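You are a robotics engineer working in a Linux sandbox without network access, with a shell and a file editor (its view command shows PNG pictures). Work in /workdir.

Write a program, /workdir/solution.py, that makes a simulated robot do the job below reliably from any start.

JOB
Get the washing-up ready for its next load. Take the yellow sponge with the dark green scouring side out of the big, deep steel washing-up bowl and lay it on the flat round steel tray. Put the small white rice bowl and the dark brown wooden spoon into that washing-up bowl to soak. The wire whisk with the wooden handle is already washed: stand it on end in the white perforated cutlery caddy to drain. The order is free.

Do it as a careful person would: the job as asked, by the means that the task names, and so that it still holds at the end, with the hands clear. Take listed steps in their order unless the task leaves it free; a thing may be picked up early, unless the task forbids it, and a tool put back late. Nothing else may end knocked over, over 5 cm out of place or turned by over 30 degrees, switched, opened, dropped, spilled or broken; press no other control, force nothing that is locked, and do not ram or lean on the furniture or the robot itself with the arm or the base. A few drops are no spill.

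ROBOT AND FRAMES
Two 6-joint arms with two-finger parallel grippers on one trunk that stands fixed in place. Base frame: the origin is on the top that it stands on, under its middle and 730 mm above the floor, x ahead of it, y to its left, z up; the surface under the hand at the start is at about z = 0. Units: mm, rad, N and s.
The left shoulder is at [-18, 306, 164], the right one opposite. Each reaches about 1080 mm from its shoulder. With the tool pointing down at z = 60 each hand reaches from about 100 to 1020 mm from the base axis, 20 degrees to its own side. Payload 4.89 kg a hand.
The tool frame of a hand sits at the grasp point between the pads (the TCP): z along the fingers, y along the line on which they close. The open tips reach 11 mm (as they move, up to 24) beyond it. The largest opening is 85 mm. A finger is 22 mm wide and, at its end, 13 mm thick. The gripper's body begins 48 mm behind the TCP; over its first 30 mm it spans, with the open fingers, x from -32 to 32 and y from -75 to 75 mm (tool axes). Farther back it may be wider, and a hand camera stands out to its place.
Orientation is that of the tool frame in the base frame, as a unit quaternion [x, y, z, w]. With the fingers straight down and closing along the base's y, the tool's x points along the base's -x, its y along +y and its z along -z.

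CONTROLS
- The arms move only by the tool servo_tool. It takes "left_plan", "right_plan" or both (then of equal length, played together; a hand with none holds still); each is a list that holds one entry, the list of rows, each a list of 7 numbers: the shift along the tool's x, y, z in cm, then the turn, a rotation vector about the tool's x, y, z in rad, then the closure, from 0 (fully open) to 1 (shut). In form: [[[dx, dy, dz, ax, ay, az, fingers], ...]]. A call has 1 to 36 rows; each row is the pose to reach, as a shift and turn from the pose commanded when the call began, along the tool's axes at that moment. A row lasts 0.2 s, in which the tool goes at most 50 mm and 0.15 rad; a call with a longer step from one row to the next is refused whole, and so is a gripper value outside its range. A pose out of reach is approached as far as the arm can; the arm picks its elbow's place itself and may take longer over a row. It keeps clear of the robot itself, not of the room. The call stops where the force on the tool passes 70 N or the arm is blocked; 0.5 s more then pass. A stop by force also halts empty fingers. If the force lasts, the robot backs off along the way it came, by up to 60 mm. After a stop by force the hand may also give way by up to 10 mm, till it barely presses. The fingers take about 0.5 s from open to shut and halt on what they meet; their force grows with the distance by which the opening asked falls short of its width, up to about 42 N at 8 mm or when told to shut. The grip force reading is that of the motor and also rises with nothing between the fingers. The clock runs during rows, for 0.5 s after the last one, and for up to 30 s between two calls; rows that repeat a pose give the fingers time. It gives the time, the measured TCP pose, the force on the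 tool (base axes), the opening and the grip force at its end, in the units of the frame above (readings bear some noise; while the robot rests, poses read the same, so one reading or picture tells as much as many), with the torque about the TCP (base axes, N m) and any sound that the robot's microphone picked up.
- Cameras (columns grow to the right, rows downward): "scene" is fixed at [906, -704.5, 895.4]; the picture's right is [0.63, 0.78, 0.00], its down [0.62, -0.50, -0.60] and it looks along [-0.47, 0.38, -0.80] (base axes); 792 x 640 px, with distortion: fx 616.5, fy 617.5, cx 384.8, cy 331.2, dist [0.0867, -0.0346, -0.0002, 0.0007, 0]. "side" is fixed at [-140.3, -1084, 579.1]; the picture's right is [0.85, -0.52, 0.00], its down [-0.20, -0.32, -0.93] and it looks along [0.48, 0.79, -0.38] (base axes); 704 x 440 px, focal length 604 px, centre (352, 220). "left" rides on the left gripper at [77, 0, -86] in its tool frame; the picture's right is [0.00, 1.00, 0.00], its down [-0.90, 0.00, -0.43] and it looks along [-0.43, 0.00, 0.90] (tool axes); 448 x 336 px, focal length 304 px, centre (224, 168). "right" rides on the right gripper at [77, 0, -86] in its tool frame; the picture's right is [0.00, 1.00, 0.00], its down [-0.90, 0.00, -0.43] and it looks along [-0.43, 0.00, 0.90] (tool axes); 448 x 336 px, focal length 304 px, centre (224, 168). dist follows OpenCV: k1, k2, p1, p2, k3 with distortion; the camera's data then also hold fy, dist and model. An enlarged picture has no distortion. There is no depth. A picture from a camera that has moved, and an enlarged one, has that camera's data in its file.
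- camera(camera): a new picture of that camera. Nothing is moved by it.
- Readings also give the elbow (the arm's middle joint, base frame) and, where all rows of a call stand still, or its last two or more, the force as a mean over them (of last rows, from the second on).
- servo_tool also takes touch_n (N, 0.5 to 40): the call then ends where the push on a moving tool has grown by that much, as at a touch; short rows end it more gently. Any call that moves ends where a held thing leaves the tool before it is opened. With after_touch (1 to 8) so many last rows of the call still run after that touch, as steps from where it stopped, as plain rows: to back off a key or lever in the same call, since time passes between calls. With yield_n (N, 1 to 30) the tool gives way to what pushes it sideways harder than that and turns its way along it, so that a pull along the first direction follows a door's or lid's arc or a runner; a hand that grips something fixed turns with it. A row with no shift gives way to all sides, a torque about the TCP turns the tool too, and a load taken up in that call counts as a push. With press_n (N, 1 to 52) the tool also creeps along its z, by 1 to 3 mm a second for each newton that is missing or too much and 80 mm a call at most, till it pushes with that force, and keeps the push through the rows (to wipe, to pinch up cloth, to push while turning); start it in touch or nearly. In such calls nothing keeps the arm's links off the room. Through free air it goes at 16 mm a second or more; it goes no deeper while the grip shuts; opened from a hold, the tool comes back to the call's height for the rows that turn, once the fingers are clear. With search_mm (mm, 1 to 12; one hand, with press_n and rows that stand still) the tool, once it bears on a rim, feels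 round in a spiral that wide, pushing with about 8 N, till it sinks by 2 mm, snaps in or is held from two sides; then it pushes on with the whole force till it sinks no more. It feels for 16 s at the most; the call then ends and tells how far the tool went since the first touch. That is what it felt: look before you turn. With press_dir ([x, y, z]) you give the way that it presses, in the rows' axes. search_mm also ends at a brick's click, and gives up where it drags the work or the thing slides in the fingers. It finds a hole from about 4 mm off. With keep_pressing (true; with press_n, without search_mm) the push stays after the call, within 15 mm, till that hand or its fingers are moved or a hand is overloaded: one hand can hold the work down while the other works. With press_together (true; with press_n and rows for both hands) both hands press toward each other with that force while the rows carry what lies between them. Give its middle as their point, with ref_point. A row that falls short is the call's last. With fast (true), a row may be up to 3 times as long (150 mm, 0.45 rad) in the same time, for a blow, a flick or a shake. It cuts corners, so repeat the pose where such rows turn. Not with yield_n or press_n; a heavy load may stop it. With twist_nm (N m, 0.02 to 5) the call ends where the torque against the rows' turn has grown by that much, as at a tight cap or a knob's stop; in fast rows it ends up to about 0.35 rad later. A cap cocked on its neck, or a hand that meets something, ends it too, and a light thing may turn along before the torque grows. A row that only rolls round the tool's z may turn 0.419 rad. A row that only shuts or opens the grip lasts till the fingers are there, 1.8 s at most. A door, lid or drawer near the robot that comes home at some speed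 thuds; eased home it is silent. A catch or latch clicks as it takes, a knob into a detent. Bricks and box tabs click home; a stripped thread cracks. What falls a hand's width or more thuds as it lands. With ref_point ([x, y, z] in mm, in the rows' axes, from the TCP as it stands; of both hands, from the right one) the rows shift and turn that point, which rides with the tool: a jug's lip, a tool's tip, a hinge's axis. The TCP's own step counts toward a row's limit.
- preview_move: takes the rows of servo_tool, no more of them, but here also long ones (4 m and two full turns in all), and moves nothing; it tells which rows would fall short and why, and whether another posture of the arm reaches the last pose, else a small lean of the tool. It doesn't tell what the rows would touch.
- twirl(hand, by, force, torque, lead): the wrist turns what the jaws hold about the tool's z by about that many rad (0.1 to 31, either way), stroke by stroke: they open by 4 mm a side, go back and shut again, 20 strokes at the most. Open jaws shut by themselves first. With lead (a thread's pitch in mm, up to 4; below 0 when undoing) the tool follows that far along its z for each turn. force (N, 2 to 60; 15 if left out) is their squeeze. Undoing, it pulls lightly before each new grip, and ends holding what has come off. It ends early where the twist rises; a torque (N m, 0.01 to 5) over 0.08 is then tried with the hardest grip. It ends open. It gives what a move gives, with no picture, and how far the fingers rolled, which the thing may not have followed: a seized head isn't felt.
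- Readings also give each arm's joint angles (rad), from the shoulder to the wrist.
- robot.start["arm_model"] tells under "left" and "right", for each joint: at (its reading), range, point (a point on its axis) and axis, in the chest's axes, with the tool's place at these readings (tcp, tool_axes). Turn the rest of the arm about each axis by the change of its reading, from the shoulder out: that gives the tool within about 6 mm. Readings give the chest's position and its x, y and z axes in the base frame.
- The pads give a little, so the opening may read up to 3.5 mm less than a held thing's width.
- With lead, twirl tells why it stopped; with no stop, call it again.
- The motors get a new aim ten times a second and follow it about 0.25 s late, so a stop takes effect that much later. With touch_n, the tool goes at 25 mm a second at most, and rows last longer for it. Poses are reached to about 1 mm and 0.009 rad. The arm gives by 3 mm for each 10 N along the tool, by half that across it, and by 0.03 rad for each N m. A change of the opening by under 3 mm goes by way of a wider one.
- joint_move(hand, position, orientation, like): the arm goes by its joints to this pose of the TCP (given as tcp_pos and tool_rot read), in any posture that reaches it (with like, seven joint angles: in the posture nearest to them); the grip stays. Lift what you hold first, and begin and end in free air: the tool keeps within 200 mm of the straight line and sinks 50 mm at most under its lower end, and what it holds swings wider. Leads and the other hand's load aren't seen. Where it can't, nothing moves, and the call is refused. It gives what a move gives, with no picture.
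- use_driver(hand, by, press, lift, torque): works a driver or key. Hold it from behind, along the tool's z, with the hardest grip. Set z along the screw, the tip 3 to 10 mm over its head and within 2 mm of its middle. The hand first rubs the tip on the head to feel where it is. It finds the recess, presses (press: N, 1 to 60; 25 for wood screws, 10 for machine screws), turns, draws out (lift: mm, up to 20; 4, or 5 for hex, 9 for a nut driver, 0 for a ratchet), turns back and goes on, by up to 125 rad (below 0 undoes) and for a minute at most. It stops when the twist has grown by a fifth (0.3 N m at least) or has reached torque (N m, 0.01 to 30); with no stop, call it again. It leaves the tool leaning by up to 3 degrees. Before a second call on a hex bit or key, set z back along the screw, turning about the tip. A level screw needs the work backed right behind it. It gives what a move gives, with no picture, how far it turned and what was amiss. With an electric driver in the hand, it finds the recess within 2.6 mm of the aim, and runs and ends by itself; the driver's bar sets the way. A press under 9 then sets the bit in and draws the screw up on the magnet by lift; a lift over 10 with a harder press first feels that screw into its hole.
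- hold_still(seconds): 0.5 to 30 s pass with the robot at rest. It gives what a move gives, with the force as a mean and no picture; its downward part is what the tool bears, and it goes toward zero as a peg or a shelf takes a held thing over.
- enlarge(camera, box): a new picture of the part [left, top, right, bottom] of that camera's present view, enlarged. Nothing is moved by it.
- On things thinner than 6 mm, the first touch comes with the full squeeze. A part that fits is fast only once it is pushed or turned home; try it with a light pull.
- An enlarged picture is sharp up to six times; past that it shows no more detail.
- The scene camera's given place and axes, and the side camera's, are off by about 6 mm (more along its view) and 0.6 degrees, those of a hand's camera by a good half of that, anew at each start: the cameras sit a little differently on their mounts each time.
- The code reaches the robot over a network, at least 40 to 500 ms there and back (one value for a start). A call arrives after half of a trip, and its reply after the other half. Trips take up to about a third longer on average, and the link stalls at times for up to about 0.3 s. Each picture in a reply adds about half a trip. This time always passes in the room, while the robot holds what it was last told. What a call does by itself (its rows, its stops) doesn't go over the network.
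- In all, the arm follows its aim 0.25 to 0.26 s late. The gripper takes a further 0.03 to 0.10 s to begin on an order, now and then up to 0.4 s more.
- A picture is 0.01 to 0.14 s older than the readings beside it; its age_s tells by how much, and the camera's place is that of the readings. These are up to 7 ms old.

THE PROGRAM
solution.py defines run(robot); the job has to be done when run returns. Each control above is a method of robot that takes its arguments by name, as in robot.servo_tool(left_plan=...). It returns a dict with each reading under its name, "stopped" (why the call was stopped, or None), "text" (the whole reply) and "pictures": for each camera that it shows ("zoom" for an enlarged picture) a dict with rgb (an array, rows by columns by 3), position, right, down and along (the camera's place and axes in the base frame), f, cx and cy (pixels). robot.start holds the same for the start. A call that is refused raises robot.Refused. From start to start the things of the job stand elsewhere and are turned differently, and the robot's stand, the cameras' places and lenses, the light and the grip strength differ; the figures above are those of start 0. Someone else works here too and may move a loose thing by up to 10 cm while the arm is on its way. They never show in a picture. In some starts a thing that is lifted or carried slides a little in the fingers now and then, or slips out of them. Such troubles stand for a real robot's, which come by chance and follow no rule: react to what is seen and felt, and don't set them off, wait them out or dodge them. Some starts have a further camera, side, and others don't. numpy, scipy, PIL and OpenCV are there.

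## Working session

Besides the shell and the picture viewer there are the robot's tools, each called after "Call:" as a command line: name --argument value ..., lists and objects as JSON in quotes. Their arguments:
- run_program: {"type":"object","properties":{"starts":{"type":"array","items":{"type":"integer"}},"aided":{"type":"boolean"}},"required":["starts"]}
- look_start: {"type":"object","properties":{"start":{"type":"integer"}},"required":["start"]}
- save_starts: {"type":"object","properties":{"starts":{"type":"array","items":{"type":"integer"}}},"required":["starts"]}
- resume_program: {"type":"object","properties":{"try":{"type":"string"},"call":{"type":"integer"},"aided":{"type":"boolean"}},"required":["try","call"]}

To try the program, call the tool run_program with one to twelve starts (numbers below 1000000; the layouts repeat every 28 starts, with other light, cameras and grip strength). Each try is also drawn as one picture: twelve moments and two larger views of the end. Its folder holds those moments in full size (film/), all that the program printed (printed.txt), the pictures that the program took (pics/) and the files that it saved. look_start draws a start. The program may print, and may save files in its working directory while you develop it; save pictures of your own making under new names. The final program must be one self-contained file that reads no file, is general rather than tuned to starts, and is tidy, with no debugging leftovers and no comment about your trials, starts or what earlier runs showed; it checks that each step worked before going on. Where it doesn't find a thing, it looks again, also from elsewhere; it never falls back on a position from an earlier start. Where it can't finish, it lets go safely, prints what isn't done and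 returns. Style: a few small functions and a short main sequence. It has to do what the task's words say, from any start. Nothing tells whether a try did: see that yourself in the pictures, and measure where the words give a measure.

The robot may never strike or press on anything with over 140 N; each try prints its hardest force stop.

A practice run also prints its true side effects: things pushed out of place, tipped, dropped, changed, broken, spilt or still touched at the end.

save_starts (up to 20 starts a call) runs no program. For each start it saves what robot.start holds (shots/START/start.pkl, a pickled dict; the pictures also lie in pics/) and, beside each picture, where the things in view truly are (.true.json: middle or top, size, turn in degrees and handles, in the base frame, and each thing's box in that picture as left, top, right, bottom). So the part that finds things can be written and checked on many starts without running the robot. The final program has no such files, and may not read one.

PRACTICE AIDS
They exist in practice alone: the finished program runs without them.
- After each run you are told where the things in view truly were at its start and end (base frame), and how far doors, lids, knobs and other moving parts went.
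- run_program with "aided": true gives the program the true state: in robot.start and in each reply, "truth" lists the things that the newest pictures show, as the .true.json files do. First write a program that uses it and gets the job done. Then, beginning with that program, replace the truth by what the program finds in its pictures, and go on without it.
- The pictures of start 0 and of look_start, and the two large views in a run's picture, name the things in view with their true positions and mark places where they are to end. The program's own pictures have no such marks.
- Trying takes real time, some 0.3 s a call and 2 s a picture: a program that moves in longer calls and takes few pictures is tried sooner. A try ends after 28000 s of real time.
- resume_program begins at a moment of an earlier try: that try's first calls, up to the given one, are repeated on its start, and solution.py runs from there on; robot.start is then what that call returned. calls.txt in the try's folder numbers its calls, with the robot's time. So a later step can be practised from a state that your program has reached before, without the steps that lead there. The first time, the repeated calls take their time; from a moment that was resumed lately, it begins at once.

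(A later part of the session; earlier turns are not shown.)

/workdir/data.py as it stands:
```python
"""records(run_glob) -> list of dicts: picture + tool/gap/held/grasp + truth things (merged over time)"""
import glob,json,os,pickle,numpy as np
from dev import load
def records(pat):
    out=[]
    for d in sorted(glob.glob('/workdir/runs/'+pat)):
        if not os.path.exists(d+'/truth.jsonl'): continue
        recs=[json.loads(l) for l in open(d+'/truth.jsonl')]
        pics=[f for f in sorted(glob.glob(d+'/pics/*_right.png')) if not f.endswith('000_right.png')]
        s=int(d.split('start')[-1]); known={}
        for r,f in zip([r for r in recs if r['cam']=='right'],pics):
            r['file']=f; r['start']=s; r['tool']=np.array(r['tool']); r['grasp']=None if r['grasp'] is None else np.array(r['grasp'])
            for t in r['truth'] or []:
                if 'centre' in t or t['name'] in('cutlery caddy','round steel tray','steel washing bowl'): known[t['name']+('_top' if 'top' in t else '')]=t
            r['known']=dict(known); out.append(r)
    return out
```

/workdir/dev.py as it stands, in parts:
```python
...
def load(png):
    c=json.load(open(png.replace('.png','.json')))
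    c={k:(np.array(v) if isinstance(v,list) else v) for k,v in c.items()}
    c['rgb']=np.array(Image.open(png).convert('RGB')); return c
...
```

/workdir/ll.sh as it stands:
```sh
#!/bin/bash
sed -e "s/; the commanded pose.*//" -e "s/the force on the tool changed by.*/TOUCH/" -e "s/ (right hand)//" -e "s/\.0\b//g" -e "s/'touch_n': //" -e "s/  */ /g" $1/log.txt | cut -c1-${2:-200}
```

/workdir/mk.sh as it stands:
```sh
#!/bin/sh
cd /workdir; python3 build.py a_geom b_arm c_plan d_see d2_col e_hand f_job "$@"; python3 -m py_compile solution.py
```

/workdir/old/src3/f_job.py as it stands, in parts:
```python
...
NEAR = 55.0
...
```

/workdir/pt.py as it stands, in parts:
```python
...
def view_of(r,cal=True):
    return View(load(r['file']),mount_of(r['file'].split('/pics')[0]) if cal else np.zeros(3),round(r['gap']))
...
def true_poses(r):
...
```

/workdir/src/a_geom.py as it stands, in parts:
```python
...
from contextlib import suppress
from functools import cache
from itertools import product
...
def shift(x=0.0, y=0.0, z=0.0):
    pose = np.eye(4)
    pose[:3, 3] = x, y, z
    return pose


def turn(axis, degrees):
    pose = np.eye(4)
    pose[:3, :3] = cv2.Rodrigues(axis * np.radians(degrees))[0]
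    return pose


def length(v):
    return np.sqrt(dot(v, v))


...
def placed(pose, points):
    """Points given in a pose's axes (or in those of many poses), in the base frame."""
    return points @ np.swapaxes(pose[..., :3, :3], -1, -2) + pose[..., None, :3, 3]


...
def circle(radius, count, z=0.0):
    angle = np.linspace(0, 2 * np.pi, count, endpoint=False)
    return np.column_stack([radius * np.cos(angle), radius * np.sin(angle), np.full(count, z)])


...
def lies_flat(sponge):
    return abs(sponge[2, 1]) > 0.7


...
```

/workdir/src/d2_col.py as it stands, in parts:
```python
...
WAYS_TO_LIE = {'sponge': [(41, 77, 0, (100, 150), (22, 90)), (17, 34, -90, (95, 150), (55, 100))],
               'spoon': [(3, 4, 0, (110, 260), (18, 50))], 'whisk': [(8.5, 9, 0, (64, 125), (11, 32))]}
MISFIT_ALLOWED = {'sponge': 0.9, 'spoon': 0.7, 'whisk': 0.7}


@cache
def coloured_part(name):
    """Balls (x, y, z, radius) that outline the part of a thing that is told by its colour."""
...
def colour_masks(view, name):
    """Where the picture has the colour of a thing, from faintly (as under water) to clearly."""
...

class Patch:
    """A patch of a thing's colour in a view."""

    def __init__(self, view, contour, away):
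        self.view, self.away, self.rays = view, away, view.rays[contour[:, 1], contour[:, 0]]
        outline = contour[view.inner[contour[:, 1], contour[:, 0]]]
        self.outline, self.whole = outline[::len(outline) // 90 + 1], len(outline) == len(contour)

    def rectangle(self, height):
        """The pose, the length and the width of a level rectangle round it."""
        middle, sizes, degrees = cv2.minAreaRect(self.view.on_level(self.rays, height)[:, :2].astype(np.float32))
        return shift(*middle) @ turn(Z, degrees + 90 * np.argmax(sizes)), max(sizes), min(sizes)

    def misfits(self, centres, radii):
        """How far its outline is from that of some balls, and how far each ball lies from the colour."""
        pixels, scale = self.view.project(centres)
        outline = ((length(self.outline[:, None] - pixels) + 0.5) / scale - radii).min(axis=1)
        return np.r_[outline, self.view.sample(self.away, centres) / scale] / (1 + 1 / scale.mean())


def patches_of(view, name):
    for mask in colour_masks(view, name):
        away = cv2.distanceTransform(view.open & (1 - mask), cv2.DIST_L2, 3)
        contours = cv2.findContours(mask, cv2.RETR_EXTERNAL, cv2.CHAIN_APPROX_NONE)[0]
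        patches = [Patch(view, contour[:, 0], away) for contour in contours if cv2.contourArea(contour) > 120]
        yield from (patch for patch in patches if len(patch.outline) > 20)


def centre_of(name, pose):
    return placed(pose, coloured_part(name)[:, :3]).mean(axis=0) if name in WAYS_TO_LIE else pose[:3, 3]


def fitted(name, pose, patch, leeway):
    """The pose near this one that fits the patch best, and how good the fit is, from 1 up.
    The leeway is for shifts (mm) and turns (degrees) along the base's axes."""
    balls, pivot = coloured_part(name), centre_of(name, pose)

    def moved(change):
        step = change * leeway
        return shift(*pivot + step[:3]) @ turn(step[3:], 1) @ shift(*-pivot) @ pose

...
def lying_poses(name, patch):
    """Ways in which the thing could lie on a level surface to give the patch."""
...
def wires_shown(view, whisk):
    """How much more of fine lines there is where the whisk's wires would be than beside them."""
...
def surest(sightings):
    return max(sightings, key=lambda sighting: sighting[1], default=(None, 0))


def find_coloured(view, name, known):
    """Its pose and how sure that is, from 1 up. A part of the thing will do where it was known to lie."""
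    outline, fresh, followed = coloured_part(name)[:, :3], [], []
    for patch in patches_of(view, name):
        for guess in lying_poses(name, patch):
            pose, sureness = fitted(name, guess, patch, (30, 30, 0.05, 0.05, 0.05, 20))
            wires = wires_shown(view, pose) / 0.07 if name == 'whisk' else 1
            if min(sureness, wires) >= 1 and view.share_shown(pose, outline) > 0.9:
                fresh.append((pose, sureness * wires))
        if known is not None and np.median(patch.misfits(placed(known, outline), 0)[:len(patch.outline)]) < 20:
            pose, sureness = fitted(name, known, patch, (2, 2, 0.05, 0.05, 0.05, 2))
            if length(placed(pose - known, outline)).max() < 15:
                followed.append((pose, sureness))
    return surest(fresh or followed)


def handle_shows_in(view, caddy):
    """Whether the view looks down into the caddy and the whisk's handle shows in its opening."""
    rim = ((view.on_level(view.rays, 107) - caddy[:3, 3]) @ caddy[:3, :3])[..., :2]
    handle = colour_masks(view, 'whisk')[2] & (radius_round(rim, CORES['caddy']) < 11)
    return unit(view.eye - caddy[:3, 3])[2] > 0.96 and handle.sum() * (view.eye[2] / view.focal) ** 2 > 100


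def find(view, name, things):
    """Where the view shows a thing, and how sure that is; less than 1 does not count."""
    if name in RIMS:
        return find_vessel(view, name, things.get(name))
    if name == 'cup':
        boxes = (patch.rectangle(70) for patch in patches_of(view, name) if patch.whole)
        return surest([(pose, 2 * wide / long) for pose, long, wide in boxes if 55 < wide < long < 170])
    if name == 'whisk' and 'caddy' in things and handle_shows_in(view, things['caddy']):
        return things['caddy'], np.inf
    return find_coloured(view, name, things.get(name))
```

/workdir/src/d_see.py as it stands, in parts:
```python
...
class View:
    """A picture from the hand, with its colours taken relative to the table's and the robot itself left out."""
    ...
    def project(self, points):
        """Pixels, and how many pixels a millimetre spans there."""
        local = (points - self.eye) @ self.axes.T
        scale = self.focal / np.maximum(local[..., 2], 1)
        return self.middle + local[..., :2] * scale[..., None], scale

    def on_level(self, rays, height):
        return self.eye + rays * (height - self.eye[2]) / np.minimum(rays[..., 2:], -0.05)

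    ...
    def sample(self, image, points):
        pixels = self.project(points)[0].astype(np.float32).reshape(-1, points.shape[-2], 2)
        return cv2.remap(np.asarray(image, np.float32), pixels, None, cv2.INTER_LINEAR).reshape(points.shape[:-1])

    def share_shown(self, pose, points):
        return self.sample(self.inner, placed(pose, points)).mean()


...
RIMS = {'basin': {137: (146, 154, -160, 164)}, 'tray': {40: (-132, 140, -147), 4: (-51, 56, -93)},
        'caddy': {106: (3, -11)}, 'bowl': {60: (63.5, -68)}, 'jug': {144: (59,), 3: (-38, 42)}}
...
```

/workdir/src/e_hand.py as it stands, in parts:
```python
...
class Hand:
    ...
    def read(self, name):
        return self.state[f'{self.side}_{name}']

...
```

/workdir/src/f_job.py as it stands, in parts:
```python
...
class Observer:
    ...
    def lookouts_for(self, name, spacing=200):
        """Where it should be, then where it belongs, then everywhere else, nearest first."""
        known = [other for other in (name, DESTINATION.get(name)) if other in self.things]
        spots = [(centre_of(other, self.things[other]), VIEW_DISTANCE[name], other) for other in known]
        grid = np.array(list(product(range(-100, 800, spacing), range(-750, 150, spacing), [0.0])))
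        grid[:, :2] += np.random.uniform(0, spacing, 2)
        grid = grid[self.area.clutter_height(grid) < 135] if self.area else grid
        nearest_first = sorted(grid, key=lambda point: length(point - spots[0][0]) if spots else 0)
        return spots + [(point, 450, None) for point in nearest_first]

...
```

```bash
cd /workdir && ls runs/018_start1/pics | head -50; ls runs/018_start1/pics | wc -l; cat pt.py colshow.py mont.py; ./ll.sh runs/018_start0 150 | grep -v "^ [0-9]" | tail -70
```

```text
000_left.json
000_left.png
000_right.json
000_right.png
000_scene.json
000_scene.png
000_side.json
000_side.png
004_right.json
004_right.png
007_right.json
007_right.png
009_right.json
009_right.png
012_right.json
012_right.png
015_right.json
015_right.png
018_right.json
018_right.png
021_right.json
021_right.png
024_right.json
024_right.png
027_right.json
027_right.png
031_right.json
031_right.png
035_right.json
035_right.png
038_right.json
038_right.png
042_right.json
042_right.png
060_right.json
060_right.png
063_right.json
063_right.png
066_right.json
066_right.png
070_right.json
070_right.png
075_right.json
075_right.png
080_right.json
080_right.png
083_right.json
083_right.png
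087_right.json
087_right.png
74
import sys,time,numpy as np,cv2
from PIL import Image
from dev import load
from data import records
exec(''.join(open(f'/workdir/src/{f}.py').read() for f in ('a_geom','b_arm','c_plan','d_see','d2_col')))
def view_of(r,cal=True):
    return View(load(r['file']),mount_of(r['file'].split('/pics')[0]) if cal else np.zeros(3),round(r['gap']))
import os
@cache
def mount_of(d):
    f=d+'/mount.npy'
    if not os.path.exists(f):
        rs=[r for r in records(os.path.basename(d)) if r['gap']>84.4][:5]
        np.save(f,MOUNT_ERRORS[sum(mount_scores(load(r['file'])) for r in rs).argmax()])
    return np.load(f)
def sheet(ims,cols,out='/tmp/m.png'):
    h,w=ims[0].shape[:2]; rows=-(-len(ims)//cols); S=np.zeros((rows*h,cols*w,3),np.uint8)
    for i,m in enumerate(ims): S[i//cols*h:(i//cols+1)*h,i%cols*w:(i%cols+1)*w]=m if m.ndim==3 else m[...,None]
    Image.fromarray(S).save(out)
def tag(im,t,y=12): cv2.putText(im,t,(2,y),0,.42,(255,0,255),1); return im
def true_poses(r):
    d=r['known']; t={}
    c=lambda n: np.array(d[n].get('centre',d[n].get('top')),float)
    if 'steel washing bowl_top' in d: t['basin']=shift(*(c('steel washing bowl_top')[:2]+[0,20]))
    elif 'steel washing bowl' in d: t['basin']=shift(*c('steel washing bowl')[:2])
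    last=lambda n:[k for k in (n+'_top',n) if k in d and d[k] in r['truth']] or [k for k in (n+'_top',n) if k in d]
    for k in last('round steel tray')[:1]: t['tray']=shift(*c(k)[:2])
    for k in last('cutlery caddy')[:1]: t['caddy']=shift(*c(k)[:2])@turn(Z,d[k]['yaw'])@shift(0 if 'top' in k else -5)
    if 'rice bowl' in d: t['bowl']=shift(*c('rice bowl')[:2],c('rice bowl')[2]-31)
    if 'basin' in t:
        b=t['basin'][:3,3]; t['jug']=shift(*(b+(-95,627,0))); t['cup']=shift(*(b+(-195,-243,0)))
    for k,n,L,z in (('spoon','wooden eating spoon',200,3),('whisk','wire egg whisk',178,8.5)):
        if n in d:
            a=np.radians(d[n]['yaw']);u=np.array([np.cos(a),np.sin(a),0])
            t[k]=frame(c(n)-u*L/2,Z,u)
    if 'scouring sponge' in d:
        s=d['scouring sponge']; C=np.array(s['corners']); u=np.linalg.svd(C-C.mean(0))[2][0]*(1,1,0)
        t['sponge']=frame(c('scouring sponge')-Z,u,Z)
        if s['top_z']-s['centre'][2]<27: t['sponge']=t['sponge']@turn(X,90)
    return t
from pt import *
def rec(key):
    run,n=key.split('/'); return [r for r in records(run) if r['file'].endswith(n+'_right.png')][0]
def draw(im,v,name,T,col=(255,0,0)):
    B=coloured_part(name); px,s=v.project(placed(T,B[:,:3])); m=np.zeros(im.shape[:2],np.uint8)
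    for p,r in zip(px,s*B[:,3]): cv2.circle(m,tuple((p*16).round().astype(int).tolist()),int(r*16),1,-1,shift=4)
    cv2.drawContours(im,cv2.findContours(m,cv2.RETR_EXTERNAL,cv2.CHAIN_APPROX_NONE)[0],-1,col,1)
    e=v.project(placed(T,np.array([[0,0,0],[0,-25,0] if name=='sponge' else [0,0,178]])))[0].astype(int); cv2.line(im,tuple(e[0].tolist()),tuple(e[1].tolist()),col,1)
if __name__=='__main__':
    ims=[]
    for a in sys.argv[1:]:
        name,key=a.split(':'); r=rec(key); v=view_of(r); im=load(r['file'])['rgb'].copy()
        M=sum(colour_masks(v,name)); mm=np.dstack([M*60]*3).astype(np.uint8); mm[~v.open]=(0,0,80)
        c=[fitted(name,pose,[p],level,(30,30,1,1,1,20)) for p in patches_of(v,name) for level,pose in lying_poses(name,p)]
        if c:
            T,m=min(c,key=lambda e:e[1]); draw(im,v,name,T); tag(im,'%.2f'%m,26)
        ims+=[tag(im,a),mm]
    sheet(ims,4)
import sys
from PIL import Image, ImageDraw
def mont(files,out,cols=3,w=600,labels=None):
    ims=[Image.open(f).convert('RGB') if isinstance(f,str) else Image.fromarray(f) for f in files]
    ims=[im.resize((w,int(im.height*w/im.width)),Image.LANCZOS) for im in ims]
    h=max(im.height for im in ims); rows=(len(ims)+cols-1)//cols
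    W=Image.new('RGB',(w*cols,h*rows))
    for i,im in enumerate(ims):
        lab=labels[i] if labels else (files[i][-28:] if isinstance(files[i],str) else str(i))
        ImageDraw.Draw(im).text((3,3),lab,fill=(255,0,255))
        W.paste(im,(w*(i%cols),h*(i//cols)))
    W.save(out,quality=88)
if __name__=='__main__':
    mont(sys.argv[4:],sys.argv[1],int(sys.argv[2]),int(sys.argv[3]))
 PIC 9 [ 647. -530. 362.] mount [-1 1 -1]
 see sponge 3.3 [644, -524, 41] yaw 1
 PLAN plan_carry sponge 15 ([0, 0, 39], (60, 12), 0, 'tilt', 0, [577, -195, 63]) 0.3s
== take sponge
== confirm sponge
 PIC 10 [ 721. -519. 222.] mount [-1 1 -1]
 see sponge 1.4 [646, -524, 41] yaw 1
== put
== locate sponge
 PIC 11 [ 600. -220. 351.] mount [-1 1 -1]
 see tray 1.1 [586, -202, 0] yaw 0
 see sponge 10.7 [597, -219, 24] yaw -135
 see whisk 2.6 [391, -207, 9] yaw -89
== advance spoon 0
== locate basin
 PIC 12 [ 596. -511. 448.] mount [-1 1 -2]
 see basin 1.3 [596, -510, 0] yaw 0
== locate spoon
 PIC 13 [ 252. -439. 322.] mount [-1 1 -1]
 see spoon 11.2 [252, -435, 3] yaw 46
 PLAN plan_carry spoon 70 ([22, 0, 142], (28, 0), 18, 'tilt', 24, [590, -464, 56]) 1.2s
== take spoon
== confirm spoon
 PIC 14 [ 259. -431. 190.] mount [-1 1 -1]
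 see spoon 14.2 [253, -436, 3] yaw 45
== confirm spoon
 PIC 15 [ 261. -431. 137.] mount [-1 1 -1]
 see spoon 4.7 [256, -437, 3] yaw 45
== put
== locate spoon
 PIC 16 [ 570. -502. 355.] mount [-1 1 -2]
 see spoon 2.9 [570, -500, 3] yaw 60
== advance bowl 0
== locate basin
 PIC 17 [ 597. -512. 451.] mount [-1 1 -2]
 see basin 1.2 [596, -510, 0] yaw 0
== locate bowl
 PIC 18 [ 69. -153. 356.] mount [-1 1 -2]
 see bowl 1.6 [68, -150, 0] yaw 0
 PLAN plan_carry bowl 42 ([63, 0, 59], (36, 0), 0, 'tilt', 10, [555, -533, 62]) 1.6s
== take bowl
== confirm bowl
 PIC 19 [ 146. -228. 199.] mount [-1 1 -2]
 see bowl 1.6 [66, -150, 0] yaw 0
== put
== locate bowl
 PIC 20 [ 619. -524. 381.] mount [-1 1 -2]
 see bowl 1.6 [610, -530, 0] yaw 0
== advance whisk 0
== locate caddy
 PIC 21 [ 304. -219. 367.] mount [-1 1 -2]
 see caddy 1.5 [302, -216, 0] yaw 66
 see whisk 47.6 [390, -202, 8] yaw -90
== locate whisk
 PIC 22 [ 390. -204. 341.] mount [-1 1 -2]
 see caddy 1.1 [304, -216, 0] yaw 66
 see whisk 65.6 [390, -203, 8] yaw -90
 PLAN plan_carry whisk 16 ([16, 0, 158], (34, 0), 0, 'tilt', 35, [312, -238, 161]) 0.3s
== take whisk
== confirm whisk
 PIC 23 [ 392. -431. 105.] mount [-1 1 -2]
 see whisk 16.5 [390, -200, 9] yaw -90
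== confirm whisk
 PIC 24 [ 393. -429. 53.] mount [-1 1 -2]
 see whisk 1.7 [390, -200, 9] yaw -87
== put
== locate whisk
 PIC 25 [ 303. -218. 374.] mount [-1 1 -2]
 see caddy 1.5 [302, -218, 0] yaw 66
 see whisk inf [302, -218, 44] yaw 0
```

```bash
cd /workdir && cat > lk.py <<'EOF'
"""Offline helpers for unaided runs built with shim_log.  usage: lk.py RUN:PIC[:name] ..."""
import sys,glob,json,os,time,numpy as np,cv2
from PIL import Image
from dev import load
exec(''.join(open(f'/workdir/src/{f}.py').read() for f in ('a_geom','b_arm','c_plan','d_see','d2_col','e_hand','f_job')))
def rundir(r): return r if os.path.isdir(r) else glob.glob('/workdir/runs/'+r.replace('s','_start'))[0]
def look(run,n):
    d=rundir(run); L=[json.loads(l) for l in open(d+'/looks.jsonl')][n-1]
    if 'call' in L: f=d+'/pics/%03d_right.png'%L['call']
    else: f=[x for x in sorted(glob.glob(d+'/pics/*_right.png')) if '/000_' not in x][n-1]
    pic=load(f); return pic,View(pic,np.array(L['mount']),L['gap']),{k:np.array(v) for k,v in L['things'].items()}
def draw(im,v,name,T,col=(255,0,0)):
    if name not in WAYS_TO_LIE:
        r,z={'bowl':(67,60),'basin':(160,137),'tray':(147,40),'caddy':(45,106),'jug':(59,144),'cup':(48,114)}[name]
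        for p in v.project(placed(T,circle(r,60,z)))[0]:
            if np.abs(p).max()<2000: cv2.circle(im,tuple(p.round().astype(int).tolist()),0,col,-1)
        return
    B=coloured_part(name); px,s=v.project(placed(T,B[:,:3])); m=np.zeros(im.shape[:2],np.uint8)
    for p,r in zip(px,s*B[:,3]):
        if np.abs(p).max()<2000 and r<200: cv2.circle(m,tuple((p*16).round().astype(int).tolist()),int(r*16),1,-1,shift=4)
    cv2.drawContours(im,cv2.findContours(m,cv2.RETR_EXTERNAL,cv2.CHAIN_APPROX_NONE)[0],-1,col,1)
def sheet(ims,cols,out='/tmp/m.png'):
    h,w=ims[0].shape[:2]; rows=-(-len(ims)//cols); S=np.zeros((rows*h,cols*w,3),np.uint8)
    for i,m in enumerate(ims): S[i//cols*h:(i//cols+1)*h,i%cols*w:(i%cols+1)*w]=m if m.ndim==3 else m[...,None]
    Image.fromarray(S).save(out)
def tag(im,t,y=12): cv2.putText(im,t,(2,y),0,.42,(255,0,255),1); return im
if __name__=='__main__':
    ims=[]
    for a in sys.argv[1:]:
        run,n,*name=a.split(':'); pic,v,things=look(run,int(n)); im=pic['rgb'].copy(); ims.append(tag(im,a))
        if name:
            name=name[0]; T,s=find(v,name,things); tag(im,'%.2f'%s,26)
            mm=np.dstack([sum(colour_masks(v,name))*50]*3).astype(np.uint8) if name not in RIMS else pic['rgb'].copy(); mm[~v.open]=(0,0,80)
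            if name in things: draw(mm,v,name,things[name],(0,255,0))
            if T is not None: draw(mm,v,name,T)
            ims.append(mm)
    sheet(ims,min(4,len(ims)))
EOF
export OMP_NUM_THREADS=1 OPENBLAS_NUM_THREADS=1; python3 lk.py 018s1:10:sponge 018s1:13:sponge 018s1:18:spoon 018s1:22:spoon 018s1:32:whisk 018s1:33:whisk
```

```text
(no output)
```

View /tmp/m.png

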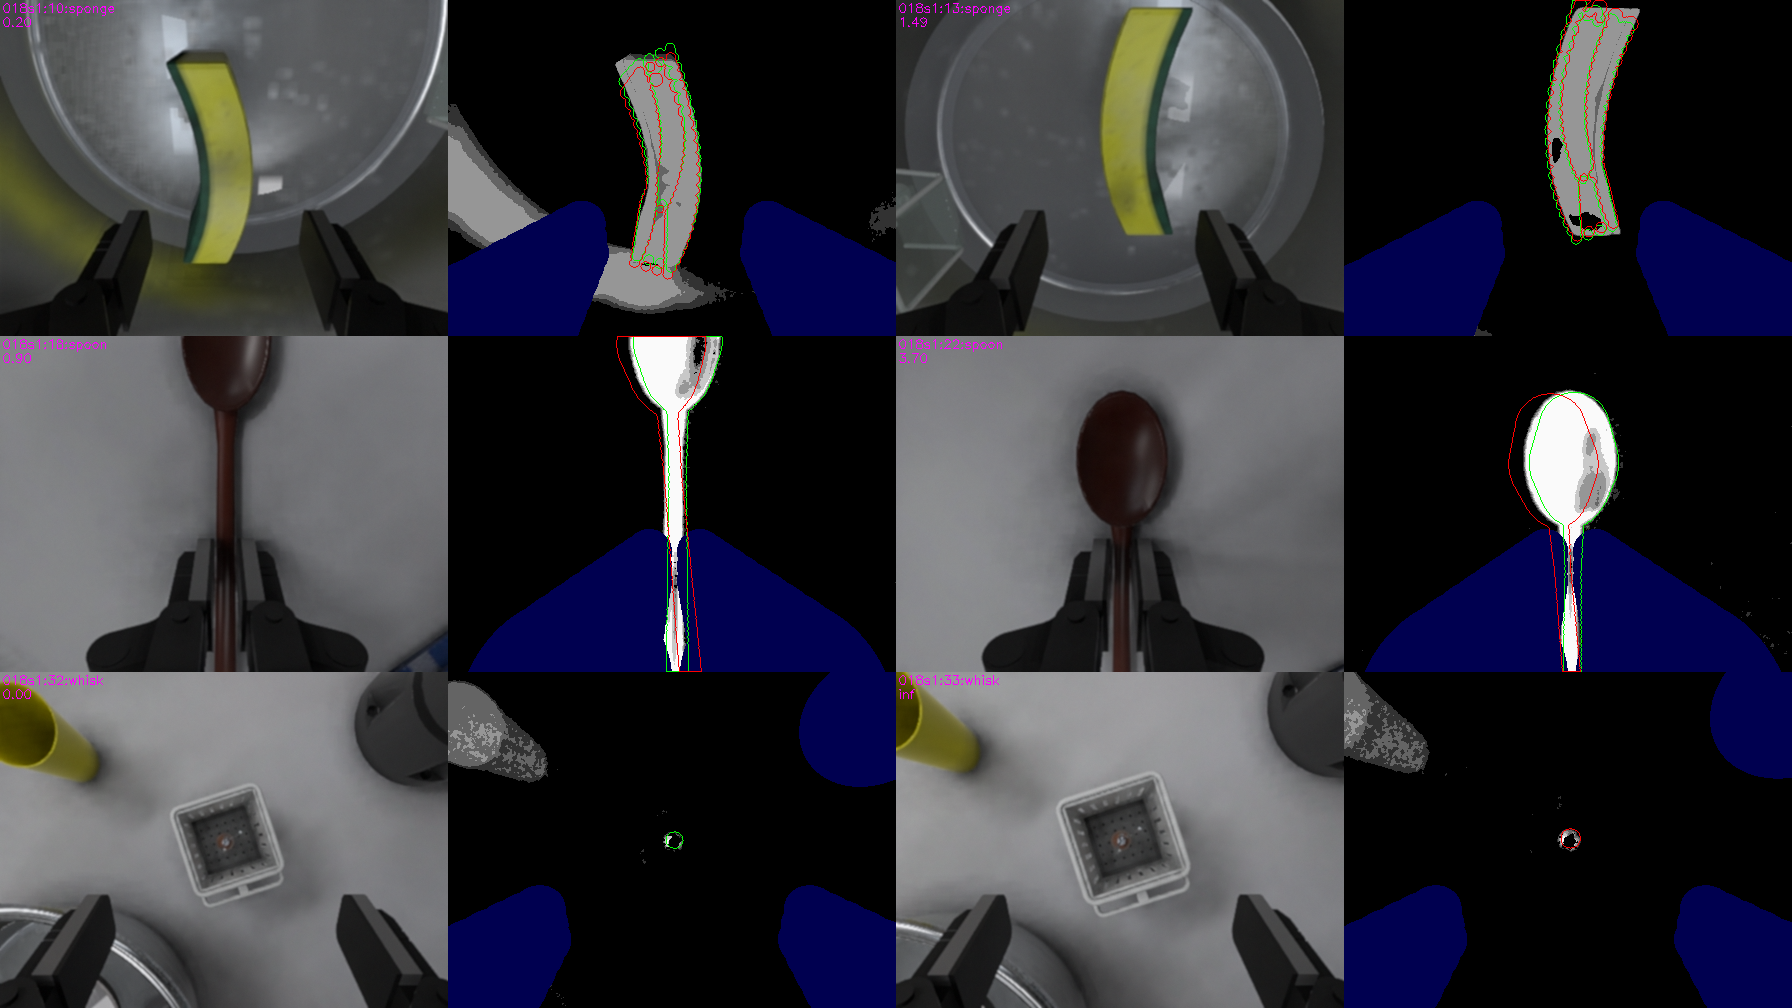

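```bash
cd /workdir && cat seetest.py data.py | cut -c1-220; ls runs | tail -30 | tr '\n' ' '; head -5 runs/018_start1/calls.txt | cut -c1-200; grep -n camera runs/018_start1/calls.txt | head -3
```

```text
from pt import *
import pickle
from multiprocessing import Pool
cv2.setNumThreads(1)
def one(r):
    t=true_poses(r); v=view_of(r); out=[]
    if v.axes[2,2]>-0.6 or (r['held'] and r['tool'][2,3]>100): return out
    for name in ('sponge','spoon','whisk','cup','bowl'):
        if name not in t or (r['held'] and r['held']!=name): continue
        T=t[name].copy(); t0=time.time()
        if name=='sponge' and not lies_flat(T): T=shift(0,5,0)@shift(*T[:3,3])
        elif name=='sponge': T=T@turn(X,180)
        if name=='spoon': T[2,3]=3
        if name=='bowl': T[2,3]=0
        K=shift(2,-2)@T
        if name=='cup': pose,s=find_cup(v); vis=v.share_shown(T,circle(40,12,112))
        elif name=='bowl':
            if v.eye[2]>260: continue
            pose,s=find_vessel(v,name,K); vis=v.share_shown(T,circle(66,40,60))
        else: pose,s=find_coloured(v,name,K); vis=v.share_shown(T,coloured_part(name)[:,:3])
        c=centre_of(name,T); where='basin' if length(c[:2]-t['basin'][:2,3])<140 else 'caddy' if 'caddy' in t and name=='whisk' and length(c[:2]-t['caddy'][:2,3])<80 else ''
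        o=dict(name=name,file=r['file'][14:-10].replace('/pics',''),h=v.eye[2],vis=vis,s=s,where=where,held=r['held'],time=time.time()-t0,err=None if pose is None else (centre_of(name,pose)-c)[:2],ang=None if pose is Non
        if name in HALF_THICKNESS and v.eye[2]<230 and not where and s>=1:
            o['shifted']=[d for d in(-90,-60,-30,30,60,90) if (lambda p,s:s>=1 and length((p-T@shift(z=d))[:3,3])<15)(*find_coloured(v,name,T@shift(z=d)))]
        out.append(o)
    return out
if __name__=='__main__':
    R=[r for r in records('01[4567]_*') if 'basin' in true_poses(r)]
    with Pool(2) as p: O=sum(p.map(one,R,8),[])
    pickle.dump(O,open('/tmp/see.pkl','wb'))
"""records(run_glob) -> list of dicts: picture + tool/gap/held/grasp + truth things (merged over time)"""
import glob,json,os,pickle,numpy as np
from dev import load
def records(pat):
    out=[]
    for d in sorted(glob.glob('/workdir/runs/'+pat)):
        if not os.path.exists(d+'/truth.jsonl'): continue
        recs=[json.loads(l) for l in open(d+'/truth.jsonl')]
        pics=[f for f in sorted(glob.glob(d+'/pics/*_right.png')) if not f.endswith('000_right.png')]
        s=int(d.split('start')[-1]); known={}
        for r,f in zip([r for r in recs if r['cam']=='right'],pics):
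            r['file']=f; r['start']=s; r['tool']=np.array(r['tool']); r['grasp']=None if r['grasp'] is None else np.array(r['grasp'])
            for t in r['truth'] or []:
                if 'centre' in t or t['name'] in('cutlery caddy','round steel tray','steel washing bowl'): known[t['name']+('_top' if 'top' in t else '')]=t
            r['known']=dict(known); out.append(r)
    return out
014_start14 014_start15 014_start16 014_start18 014_start20 014_start5 014_start6 014_start7 014_start8 014_start9 015_start1 015_start12 015_start2 015_start5 015_start6 015_start9 016_start2 016_start6 017_start0 017_start10 017_start11 017_start17 017_start19 017_start21 017_start22 017_start23 017_start3 017_start4 018_start0 018_start1 1 8.7 s servo_tool
2 12.9 s servo_tool
3 13.0 s camera
4 16.3 s servo_tool
5 16.3 s camera
3:3 13.0 s camera
5:5 16.3 s camera
7:7 20.8 s camera
```

```bash
cd /workdir && cp -r src old/src4 && python3 - <<'EOF'
p='src/d2_col.py'; s=open(p).read()
a=s.index('class Patch:'); b=s.index('def centre_of')
s=s[:a]+'''class Patch:
    """The outline, or a part of it, of an area of a thing's colour in a view."""

    def __init__(self, view, mask, contour):
        self.view, self.mask, self.rays = view, mask, view.rays[contour[:, 1], contour[:, 0]]
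        outline = contour[view.inner[contour[:, 1], contour[:, 0]]]
        self.outline, self.whole = outline[::len(outline) // 90 + 1], len(outline) == len(contour)

    @cached_property
    def away(self):
        return cv2.distanceTransform(self.view.open & (1 - self.mask), cv2.DIST_L2, 3)

    def rectangle(self, height):
        """The pose, the length and the width of a level rectangle round it."""
        middle, sizes, degrees = cv2.minAreaRect(self.view.on_level(self.rays, height)[:, :2].astype(np.float32))
        return shift(*middle) @ turn(Z, degrees + 90 * np.argmax(sizes)), max(sizes), min(sizes)

    def misfits(self, centres, radii):
        """How far its outline is from that of some balls, and how far each ball lies from the colour."""
        scale = self.view.project(centres)[1]
        distances = self.view.outside(self.outline, centres, radii), self.view.sample(self.away, centres) / scale
        return np.concatenate(distances) / (1 + 1 / scale.mean())


def contours_in(mask):
    contours = cv2.findContours(mask, cv2.RETR_EXTERNAL, cv2.CHAIN_APPROX_NONE)[0]
    return [contour[:, 0] for contour in contours if cv2.contourArea(contour) > 120]


def patches_of(view, name):
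    patches = (Patch(view, mask, contour) for mask in colour_masks(view, name) for contour in contours_in(mask))
    return [patch for patch in patches if len(patch.outline) > 20]


def patches_near(view, name, pose):
    """For each strength of the colour, all the outlines that run close to a thing at this pose."""
    balls = coloured_part(name)
    for mask in colour_masks(view, name):
        points = np.vstack([np.zeros((0, 2), int), *contours_in(mask)])
        patch = Patch(view, mask, points[view.outside(points, placed(pose, balls[:, :3]), balls[:, 3]) < 10])
        if len(patch.outline) > 30:
            yield patch


'''+s[b:]
a=s.index('def find_coloured'); b=s.index('def handle_shows_in')
s=s[:a]+'''def sightings_anywhere(view, name):
    """Where the whole thing shows, each with how sure that is."""
    for patch in patches_of(view, name):
        for guess in lying_poses(name, patch):
            pose, sureness = fitted(name, guess, patch, (30, 30, 0.05, 0.05, 0.05, 20))
            wires = wires_shown(view, pose) / 0.07 if name == 'whisk' else 1
            if min(sureness, wires) >= 1 and view.share_shown(pose, coloured_part(name)[:, :3]) > 0.9:
                yield pose, sureness * wires


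def sightings_near(view, name, known):
    """The same where it was known to lie, for which a part of it and a looser fit will do."""
    for patch in patches_near(view, name, known):
        pose, sureness = fitted(name, known, patch, (2, 2, 0.05, 0.05, 0.05, 2))
        if length(placed(pose - known, coloured_part(name)[:, :3])).max() < 15:
            yield pose, 2 * sureness


'''+s[b:]
s=s.replace('''    return find_coloured(view, name, things.get(name))''','''    pose, sureness = surest(sightings_anywhere(view, name))
    return surest(sightings_near(view, name, things[name])) if pose is None and name in things else (pose, sureness)''')
open(p,'w').write(s)
p='src/d_see.py'; s=open(p).read()
s=s.replace('''    def on_level(self''','''    def outside(self, pixels, centres, radii):
        """How far, in mm, each pixel lies outside the outline of some balls."""
        spots, scale = self.project(centres)
        return ((length(pixels[:, None] - spots) + 0.5) / scale - radii).min(axis=1)

    def on_level(self''')
open(p,'w').write(s)
p='src/a_geom.py'; s=open(p).read()
s=s.replace('from functools import cache','from functools import cache, cached_property')
open(p,'w').write(s)
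EOF
cat > neartest.py <<'EOF'
from pt import *
import pickle
from multiprocessing import Pool
cv2.setNumThreads(1)
def one(r):
    t=true_poses(r); v=view_of(r); out=[]; rng=np.random.default_rng(1)
    if v.axes[2,2]>-0.6 or (r['held'] and r['tool'][2,3]>100): return out
    for name in ('sponge','spoon','whisk'):
        if name not in t or (r['held'] and r['held']!=name): continue
        T=t[name].copy()
        if name=='sponge' and not lies_flat(T): T=shift(0,5,0)@shift(*T[:3,3])
        elif name=='sponge': T=T@turn(X,180)
        if name=='spoon': T[2,3]=3
        c=centre_of(name,T); vis=v.share_shown(T,coloured_part(name)[:,:3])
        where='basin' if length(c[:2]-t['basin'][:2,3])<140 else 'caddy' if 'caddy' in t and name=='whisk' and length(c[:2]-t['caddy'][:2,3])<80 else ''
        if vis<0.3 or where=='caddy' or not (v.eye[2]<240 or (where and name=='spoon')): continue
        pose,s=surest(sightings_near(v,name,shift(2,-2)@T))
        o=dict(name=name,file=r['file'][14:-10].replace('/pics',''),h=v.eye[2],vis=vis,s=s,where=where,held=r['held'],err=None if pose is None else length((centre_of(name,pose)-c)[:2]))
        o['shifted']=[(d,round(s,1)) for d in(-90,-60,-30,30,60,90) for K in [T@(shift(x=d) if name=='sponge' else shift(z=d))] for p,s in [surest(sightings_near(v,name,K))] if s>=1]
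        o['side']=[(d,round(s,1)) for d in(-40,-20,20,40) for K in [T@shift(y=d)] for p,s in [surest(sightings_near(v,name,K))] if s>=1]
        out.append(o)
    return out
if __name__=='__main__':
    R=[r for r in records('01[4567]_*') if 'basin' in true_poses(r)]
    with Pool(2) as p: O=sum(p.map(one,R,8),[])
    for key in sorted({(o['name'],o['where'],bool(o['held'])) for o in O}):
        S=[o for o in O if (o['name'],o['where'],bool(o['held']))==key]; ok=[o for o in S if o['s']>=1]
        print(key,len(ok),'/',len(S),'s pct',np.percentile([o['s'] for o in S],[10,50]).round(1),'err',np.percentile([o['err'] for o in ok] or [0],[50,90,100]).round(1))
        print('   miss',[(o['file'][:-1],round(o['s'],1),round(o['vis'],1)) for o in S if o['s']<1][:10])
        print('   shifted',sum(len(o['shifted']) for o in S),[x for o in S for x in o['shifted']][:14],'side',[x for o in S for x in o['side']][:8])
EOF
export OMP_NUM_THREADS=1 OPENBLAS_NUM_THREADS=1; python3 lk.py 018s1:10:sponge 018s1:13:sponge 018s1:18:spoon 018s1:22:spoon 018s1:31:whisk 018s0:24:whisk; time python3 neartest.py 2>&1 | sed -e 's/np.float[0-9]*//g'
```

```text
('sponge', '', False) 1 / 1 s pct [3.8 3.8] err [4.3 4.3 4.3]
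   miss []
   shifted 2 [(30, (2.1)), (90, (1.3))] side [(-20, (4.1))]
('sponge', 'basin', False) 12 / 12 s pct [2.6 2.7] err [2.2 3.2 4.3]
   miss []
   shifted 0 [] side [(20, (2.0))]
('sponge', 'basin', True) 12 / 12 s pct [1.2 1.3] err [2.9 3.8 4.6]
   miss []
   shifted 10 [(-60, (2.0)), (-60, (2.8)), (-60, (2.6)), (-60, (3.1)), (-60, (2.5)), (-60, (1.8)), (-60, (3.1)), (-60, (1.8)), (-60, (1.2)), (-30, (3.3))] side [(20, (1.6)), (20, (1.6)), (20, (2.0)), (20, (1.3)), (20, (1.5)), (-20, (1.0)), (20, (1.7)), (20, (1.5))]
('spoon', '', False) 48 / 48 s pct [ 6.8 12.3] err [2.3 3.  3.1]
   miss []
   shifted 90 [(30, (11.7)), (60, (10.0)), (90, (7.4)), (30, (10.5)), (60, (7.6)), (90, (3.6)), (30, (1.1)), (30, (1.1)), (30, (2.0)), (60, (1.5)), (90, (1.2)), (30, (2.7)), (60, (2.2)), (90, (1.4))] side [(-20, (1.3)), (-20, (1.1))]
('spoon', '', True) 13 / 13 s pct [ 8.9 12.6] err [2.5 3.1 3.5]
   miss []
   shifted 68 [(-60, (1.3)), (-30, (2.7)), (30, (9.3)), (60, (6.0)), (90, (1.2)), (-30, (2.7)), (30, (42.0)), (60, (7.9)), (90, (3.7)), (-30, (3.8)), (30, (40.1)), (60, (9.3)), (90, (3.6)), (-60, (1.7))] side [(20, (1.2)), (20, (1.2)), (20, (1.2)), (20, (1.2)), (20, (1.1)), (-20, (1.2))]
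('spoon', 'basin', False) 12 / 14 s pct [0.3 4. ] err [2.1 2.7 2.9]
   miss [('014_start15/10', 0, (1.0)), ('014_start9/12', 0, (1.0))]
   shifted 5 [(30, (1.1)), (30, (1.2)), (30, (1.3)), (30, (2.5)), (30, (2.4))] side []
('spoon', 'basin', True) 8 / 14 s pct [0.8 1.3] err [5.5 8.4 8.9]
   miss [('014_start18/10', (0.8), (0.5)), ('014_start20/12', (0.7), (0.5)), ('014_start5/12', (1.0), (0.5)), ('014_start6/10', (0.8), (0.6)), ('014_start7/12', (0.9), (0.8)), ('014_start9/10', (1.0), (0.5))]
   shifted 42 [(-30, (1.4)), (30, (3.5)), (60, (7.7)), (90, (8.1)), (30, (1.5)), (60, (1.3)), (90, (3.1)), (30, (2.0)), (60, (1.4)), (90, (3.8)), (30, (1.5)), (60, (2.4)), (90, (3.5)), (30, (1.6))] side [(-20, (1.3)), (-20, (1.3)), (20, (1.1)), (-20, (1.1)), (20, (1.6))]
('whisk', '', False) 42 / 44 s pct [ 4.9 12.8] err [3.  4.  4.5]
   miss [('016_start6/09', (0.7), (0.5)), ('016_start6/11', (0.7), (1.0))]
   shifted 19 [(30, (3.7)), (60, (3.3)), (30, (4.0)), (60, (3.6)), (-30, (4.1)), (30, (1.2)), (-30, (4.2)), (30, (3.7)), (30, (3.2)), (-30, (1.1)), (30, (2.4)), (60, (2.0)), (-30, (1.5)), (-30, (1.0))] side [(-20, (1.0)), (-20, (1.2)), (20, (1.1))]
('whisk', '', True) 34 / 39 s pct [0.6 8.9] err [3.7 4.5 7.6]
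   miss [('014_start9/05', (0.6), (1.0)), ('016_start6/08', (0.6), (0.3)), ('016_start6/10', (0.5), (0.9)), ('016_start6/10', (0.5), (1.0)), ('016_start6/10', (0.5), (1.0))]
   shifted 8 [(-90, (1.1)), (-90, (1.4)), (-90, (1.4)), (30, (1.5)), (60, (1.0)), (-90, (1.0)), (-30, (1.5)), (-60, (1.1))] side [(-20, (1.5)), (20, (1.6)), (20, (1.3)), (-20, (1.0)), (20, (1.3)), (20, (1.6)), (-20, (1.5)), (-20, (1.2))]
real	2m58.116s
user	5m33.074s
sys	0m7.428s
```

View /tmp/m.png

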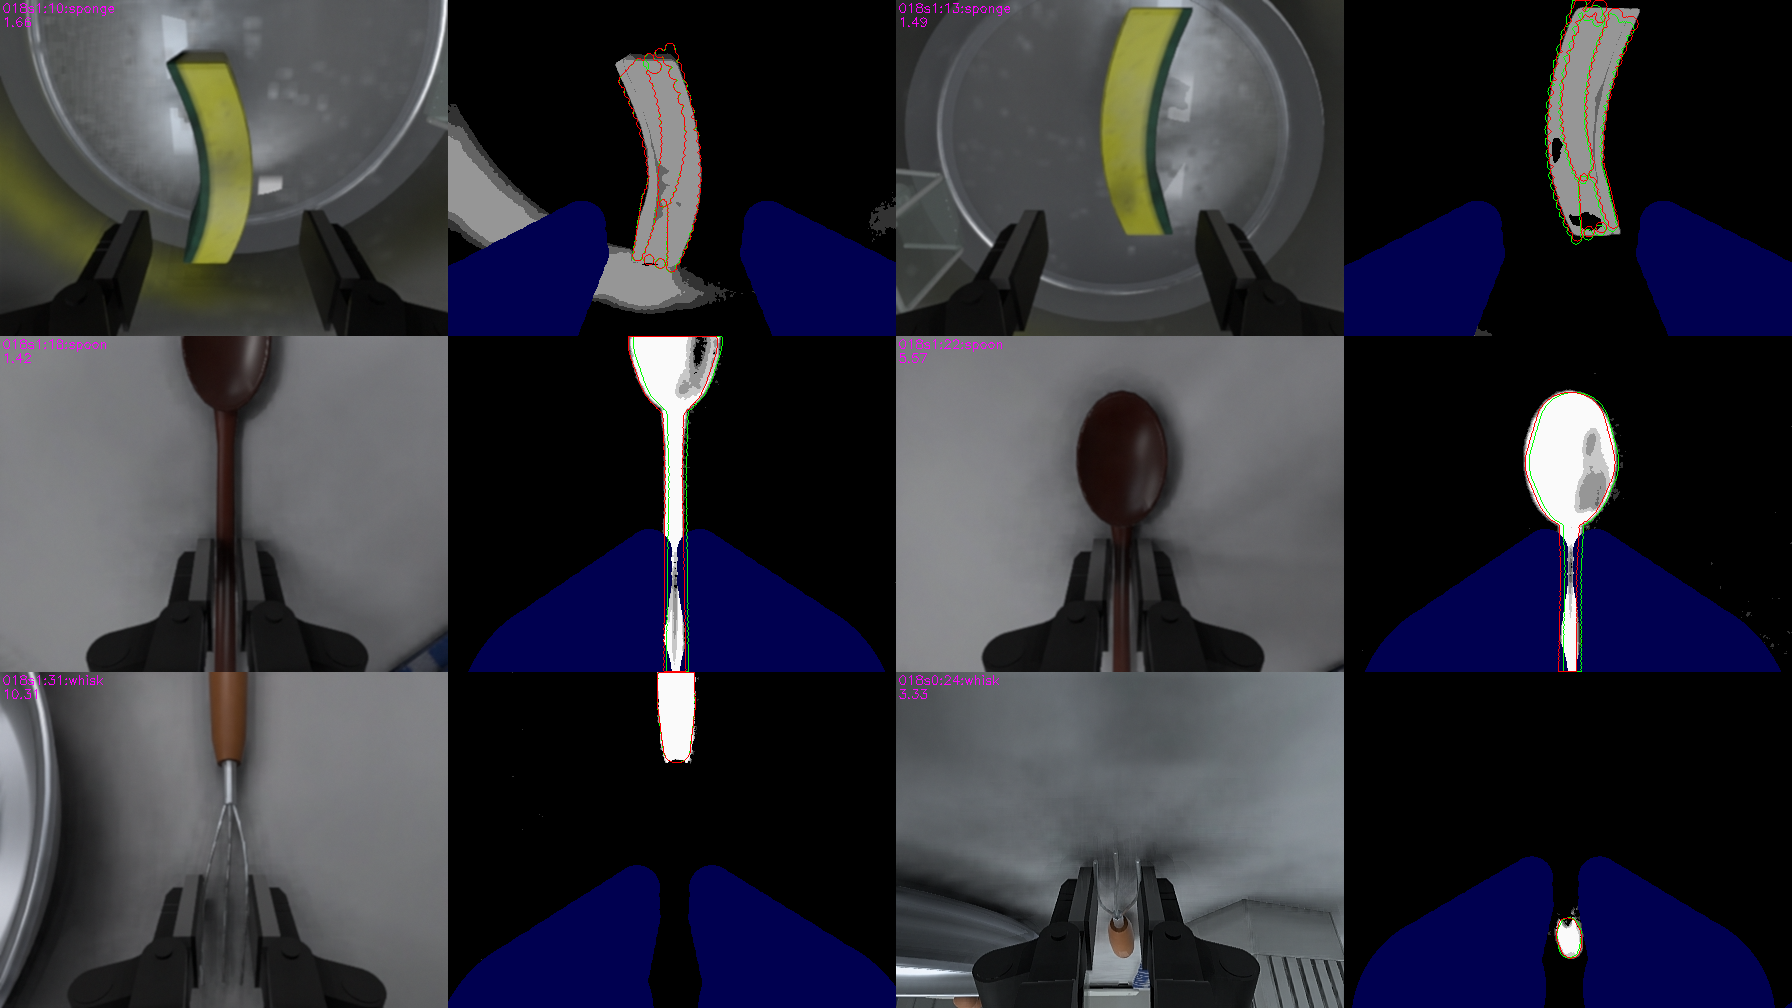

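```bash
cd /workdir && python3 - <<'EOF'
p='src/d2_col.py'; s=open(p).read()
s=s.replace("balls[:, 3]) < 10])","balls[:, 3]) < NEAR[name]])")
s=s.replace("MISFIT_ALLOWED = {'sponge': 0.9, 'spoon': 0.7, 'whisk': 0.7}\n","MISFIT_ALLOWED = {'sponge': 0.9, 'spoon': 0.7, 'whisk': 0.7}\nNEAR = {'sponge': 10, 'spoon': 35, 'whisk': 35}\n")
open(p,'w').write(s)
p='src/f_job.py'; s=open(p).read()
s=s.replace('''        grid = np.array(list(product(range(-100''','''        spots += [(centre + aside, *rest) for centre, *rest in spots[:1] for aside in circle(60, 3)]
        grid = np.array(list(product(range(-100''')
s=s.replace('"""Where it should be, then where it belongs, then everywhere else, nearest first."""','"""Where it should be and where it belongs, the former from the sides, then all the rest, nearest first."""')
open(p,'w').write(s)
EOF
export OMP_NUM_THREADS=1 OPENBLAS_NUM_THREADS=1; time python3 neartest.py 2>&1 | sed -e 's/np.float[0-9]*//g' | grep -A2 "spoon\|whisk" | cut -c1-260; ./mk.sh shim_log
```

```text
('spoon', '', False) 48 / 48 s pct [ 6.8 12.3] err [2.3 3.  3.1]
   miss []
   shifted 26 [(30, (1.1)), (30, (2.1)), (-60, (13.0)), (-30, (16.3)), (-30, (20.2)), (-30, (6.1)), (30, (38.2)), (60, (13.3)), (-30, (24.1)), (-30, (7.5)), (30, (51.8)), (60, (16.3)), (-30, (1.4)), (-60, (4.1))] side []
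('spoon', '', True) 13 / 13 s pct [ 8.9 12.6] err [2.5 3.1 3.5]
   miss []
   shifted 32 [(-60, (1.3)), (-30, (2.7)), (30, (2.1)), (-30, (2.7)), (30, (2.1)), (-30, (3.8)), (30, (40.1)), (60, (2.2)), (-60, (1.8)), (-30, (4.7)), (30, (29.4)), (-60, (2.2)), (-30, (4.2)), (30, (29.7))] side []
('spoon', 'basin', False) 12 / 14 s pct [0.3 3.6] err [2.1 2.7 2.9]
   miss [('014_start15/10', 0, (1.0)), ('014_start9/12', 0, (1.0))]
   shifted 0 [] side []
('spoon', 'basin', True) 5 / 14 s pct [0.2 0.7] err [1.2 3.  3.7]
   miss [('014_start14/10', (0.6), (0.7)), ('014_start14/11', (0.6), (0.8)), ('014_start14/12', (0.7), (0.6)), ('014_start18/10', 0, (0.5)), ('014_start20/12', (0.5), (0.5)), ('014_start5/12', (0.6), (0.5)), ('014_start6/10', (0.5), (0.6)), ('014_start7/12', (
   shifted 13 [(30, (1.1)), (30, (1.5)), (60, (1.3)), (30, (2.0)), (60, (1.1)), (30, (1.5)), (60, (1.7)), (30, (1.6)), (60, (1.6)), (30, (1.7)), (60, (1.4)), (30, (1.7)), (60, (1.3))] side []
('whisk', '', False) 42 / 44 s pct [ 4.9 12.8] err [3.  4.  4.5]
   miss [('016_start6/09', (0.7), (0.5)), ('016_start6/11', (0.6), (1.0))]
   shifted 1 [(-30, (1.3))] side []
('whisk', '', True) 34 / 39 s pct [0.6 8.9] err [3.7 4.5 7.6]
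   miss [('014_start9/05', (0.6), (1.0)), ('016_start6/08', (0.6), (0.3)), ('016_start6/10', (0.4), (0.9)), ('016_start6/10', (0.5), (1.0)), ('016_start6/10', (0.5), (1.0))]
   shifted 0 [] side []
real	3m56.342s
user	7m29.755s
sys	0m5.666s
```

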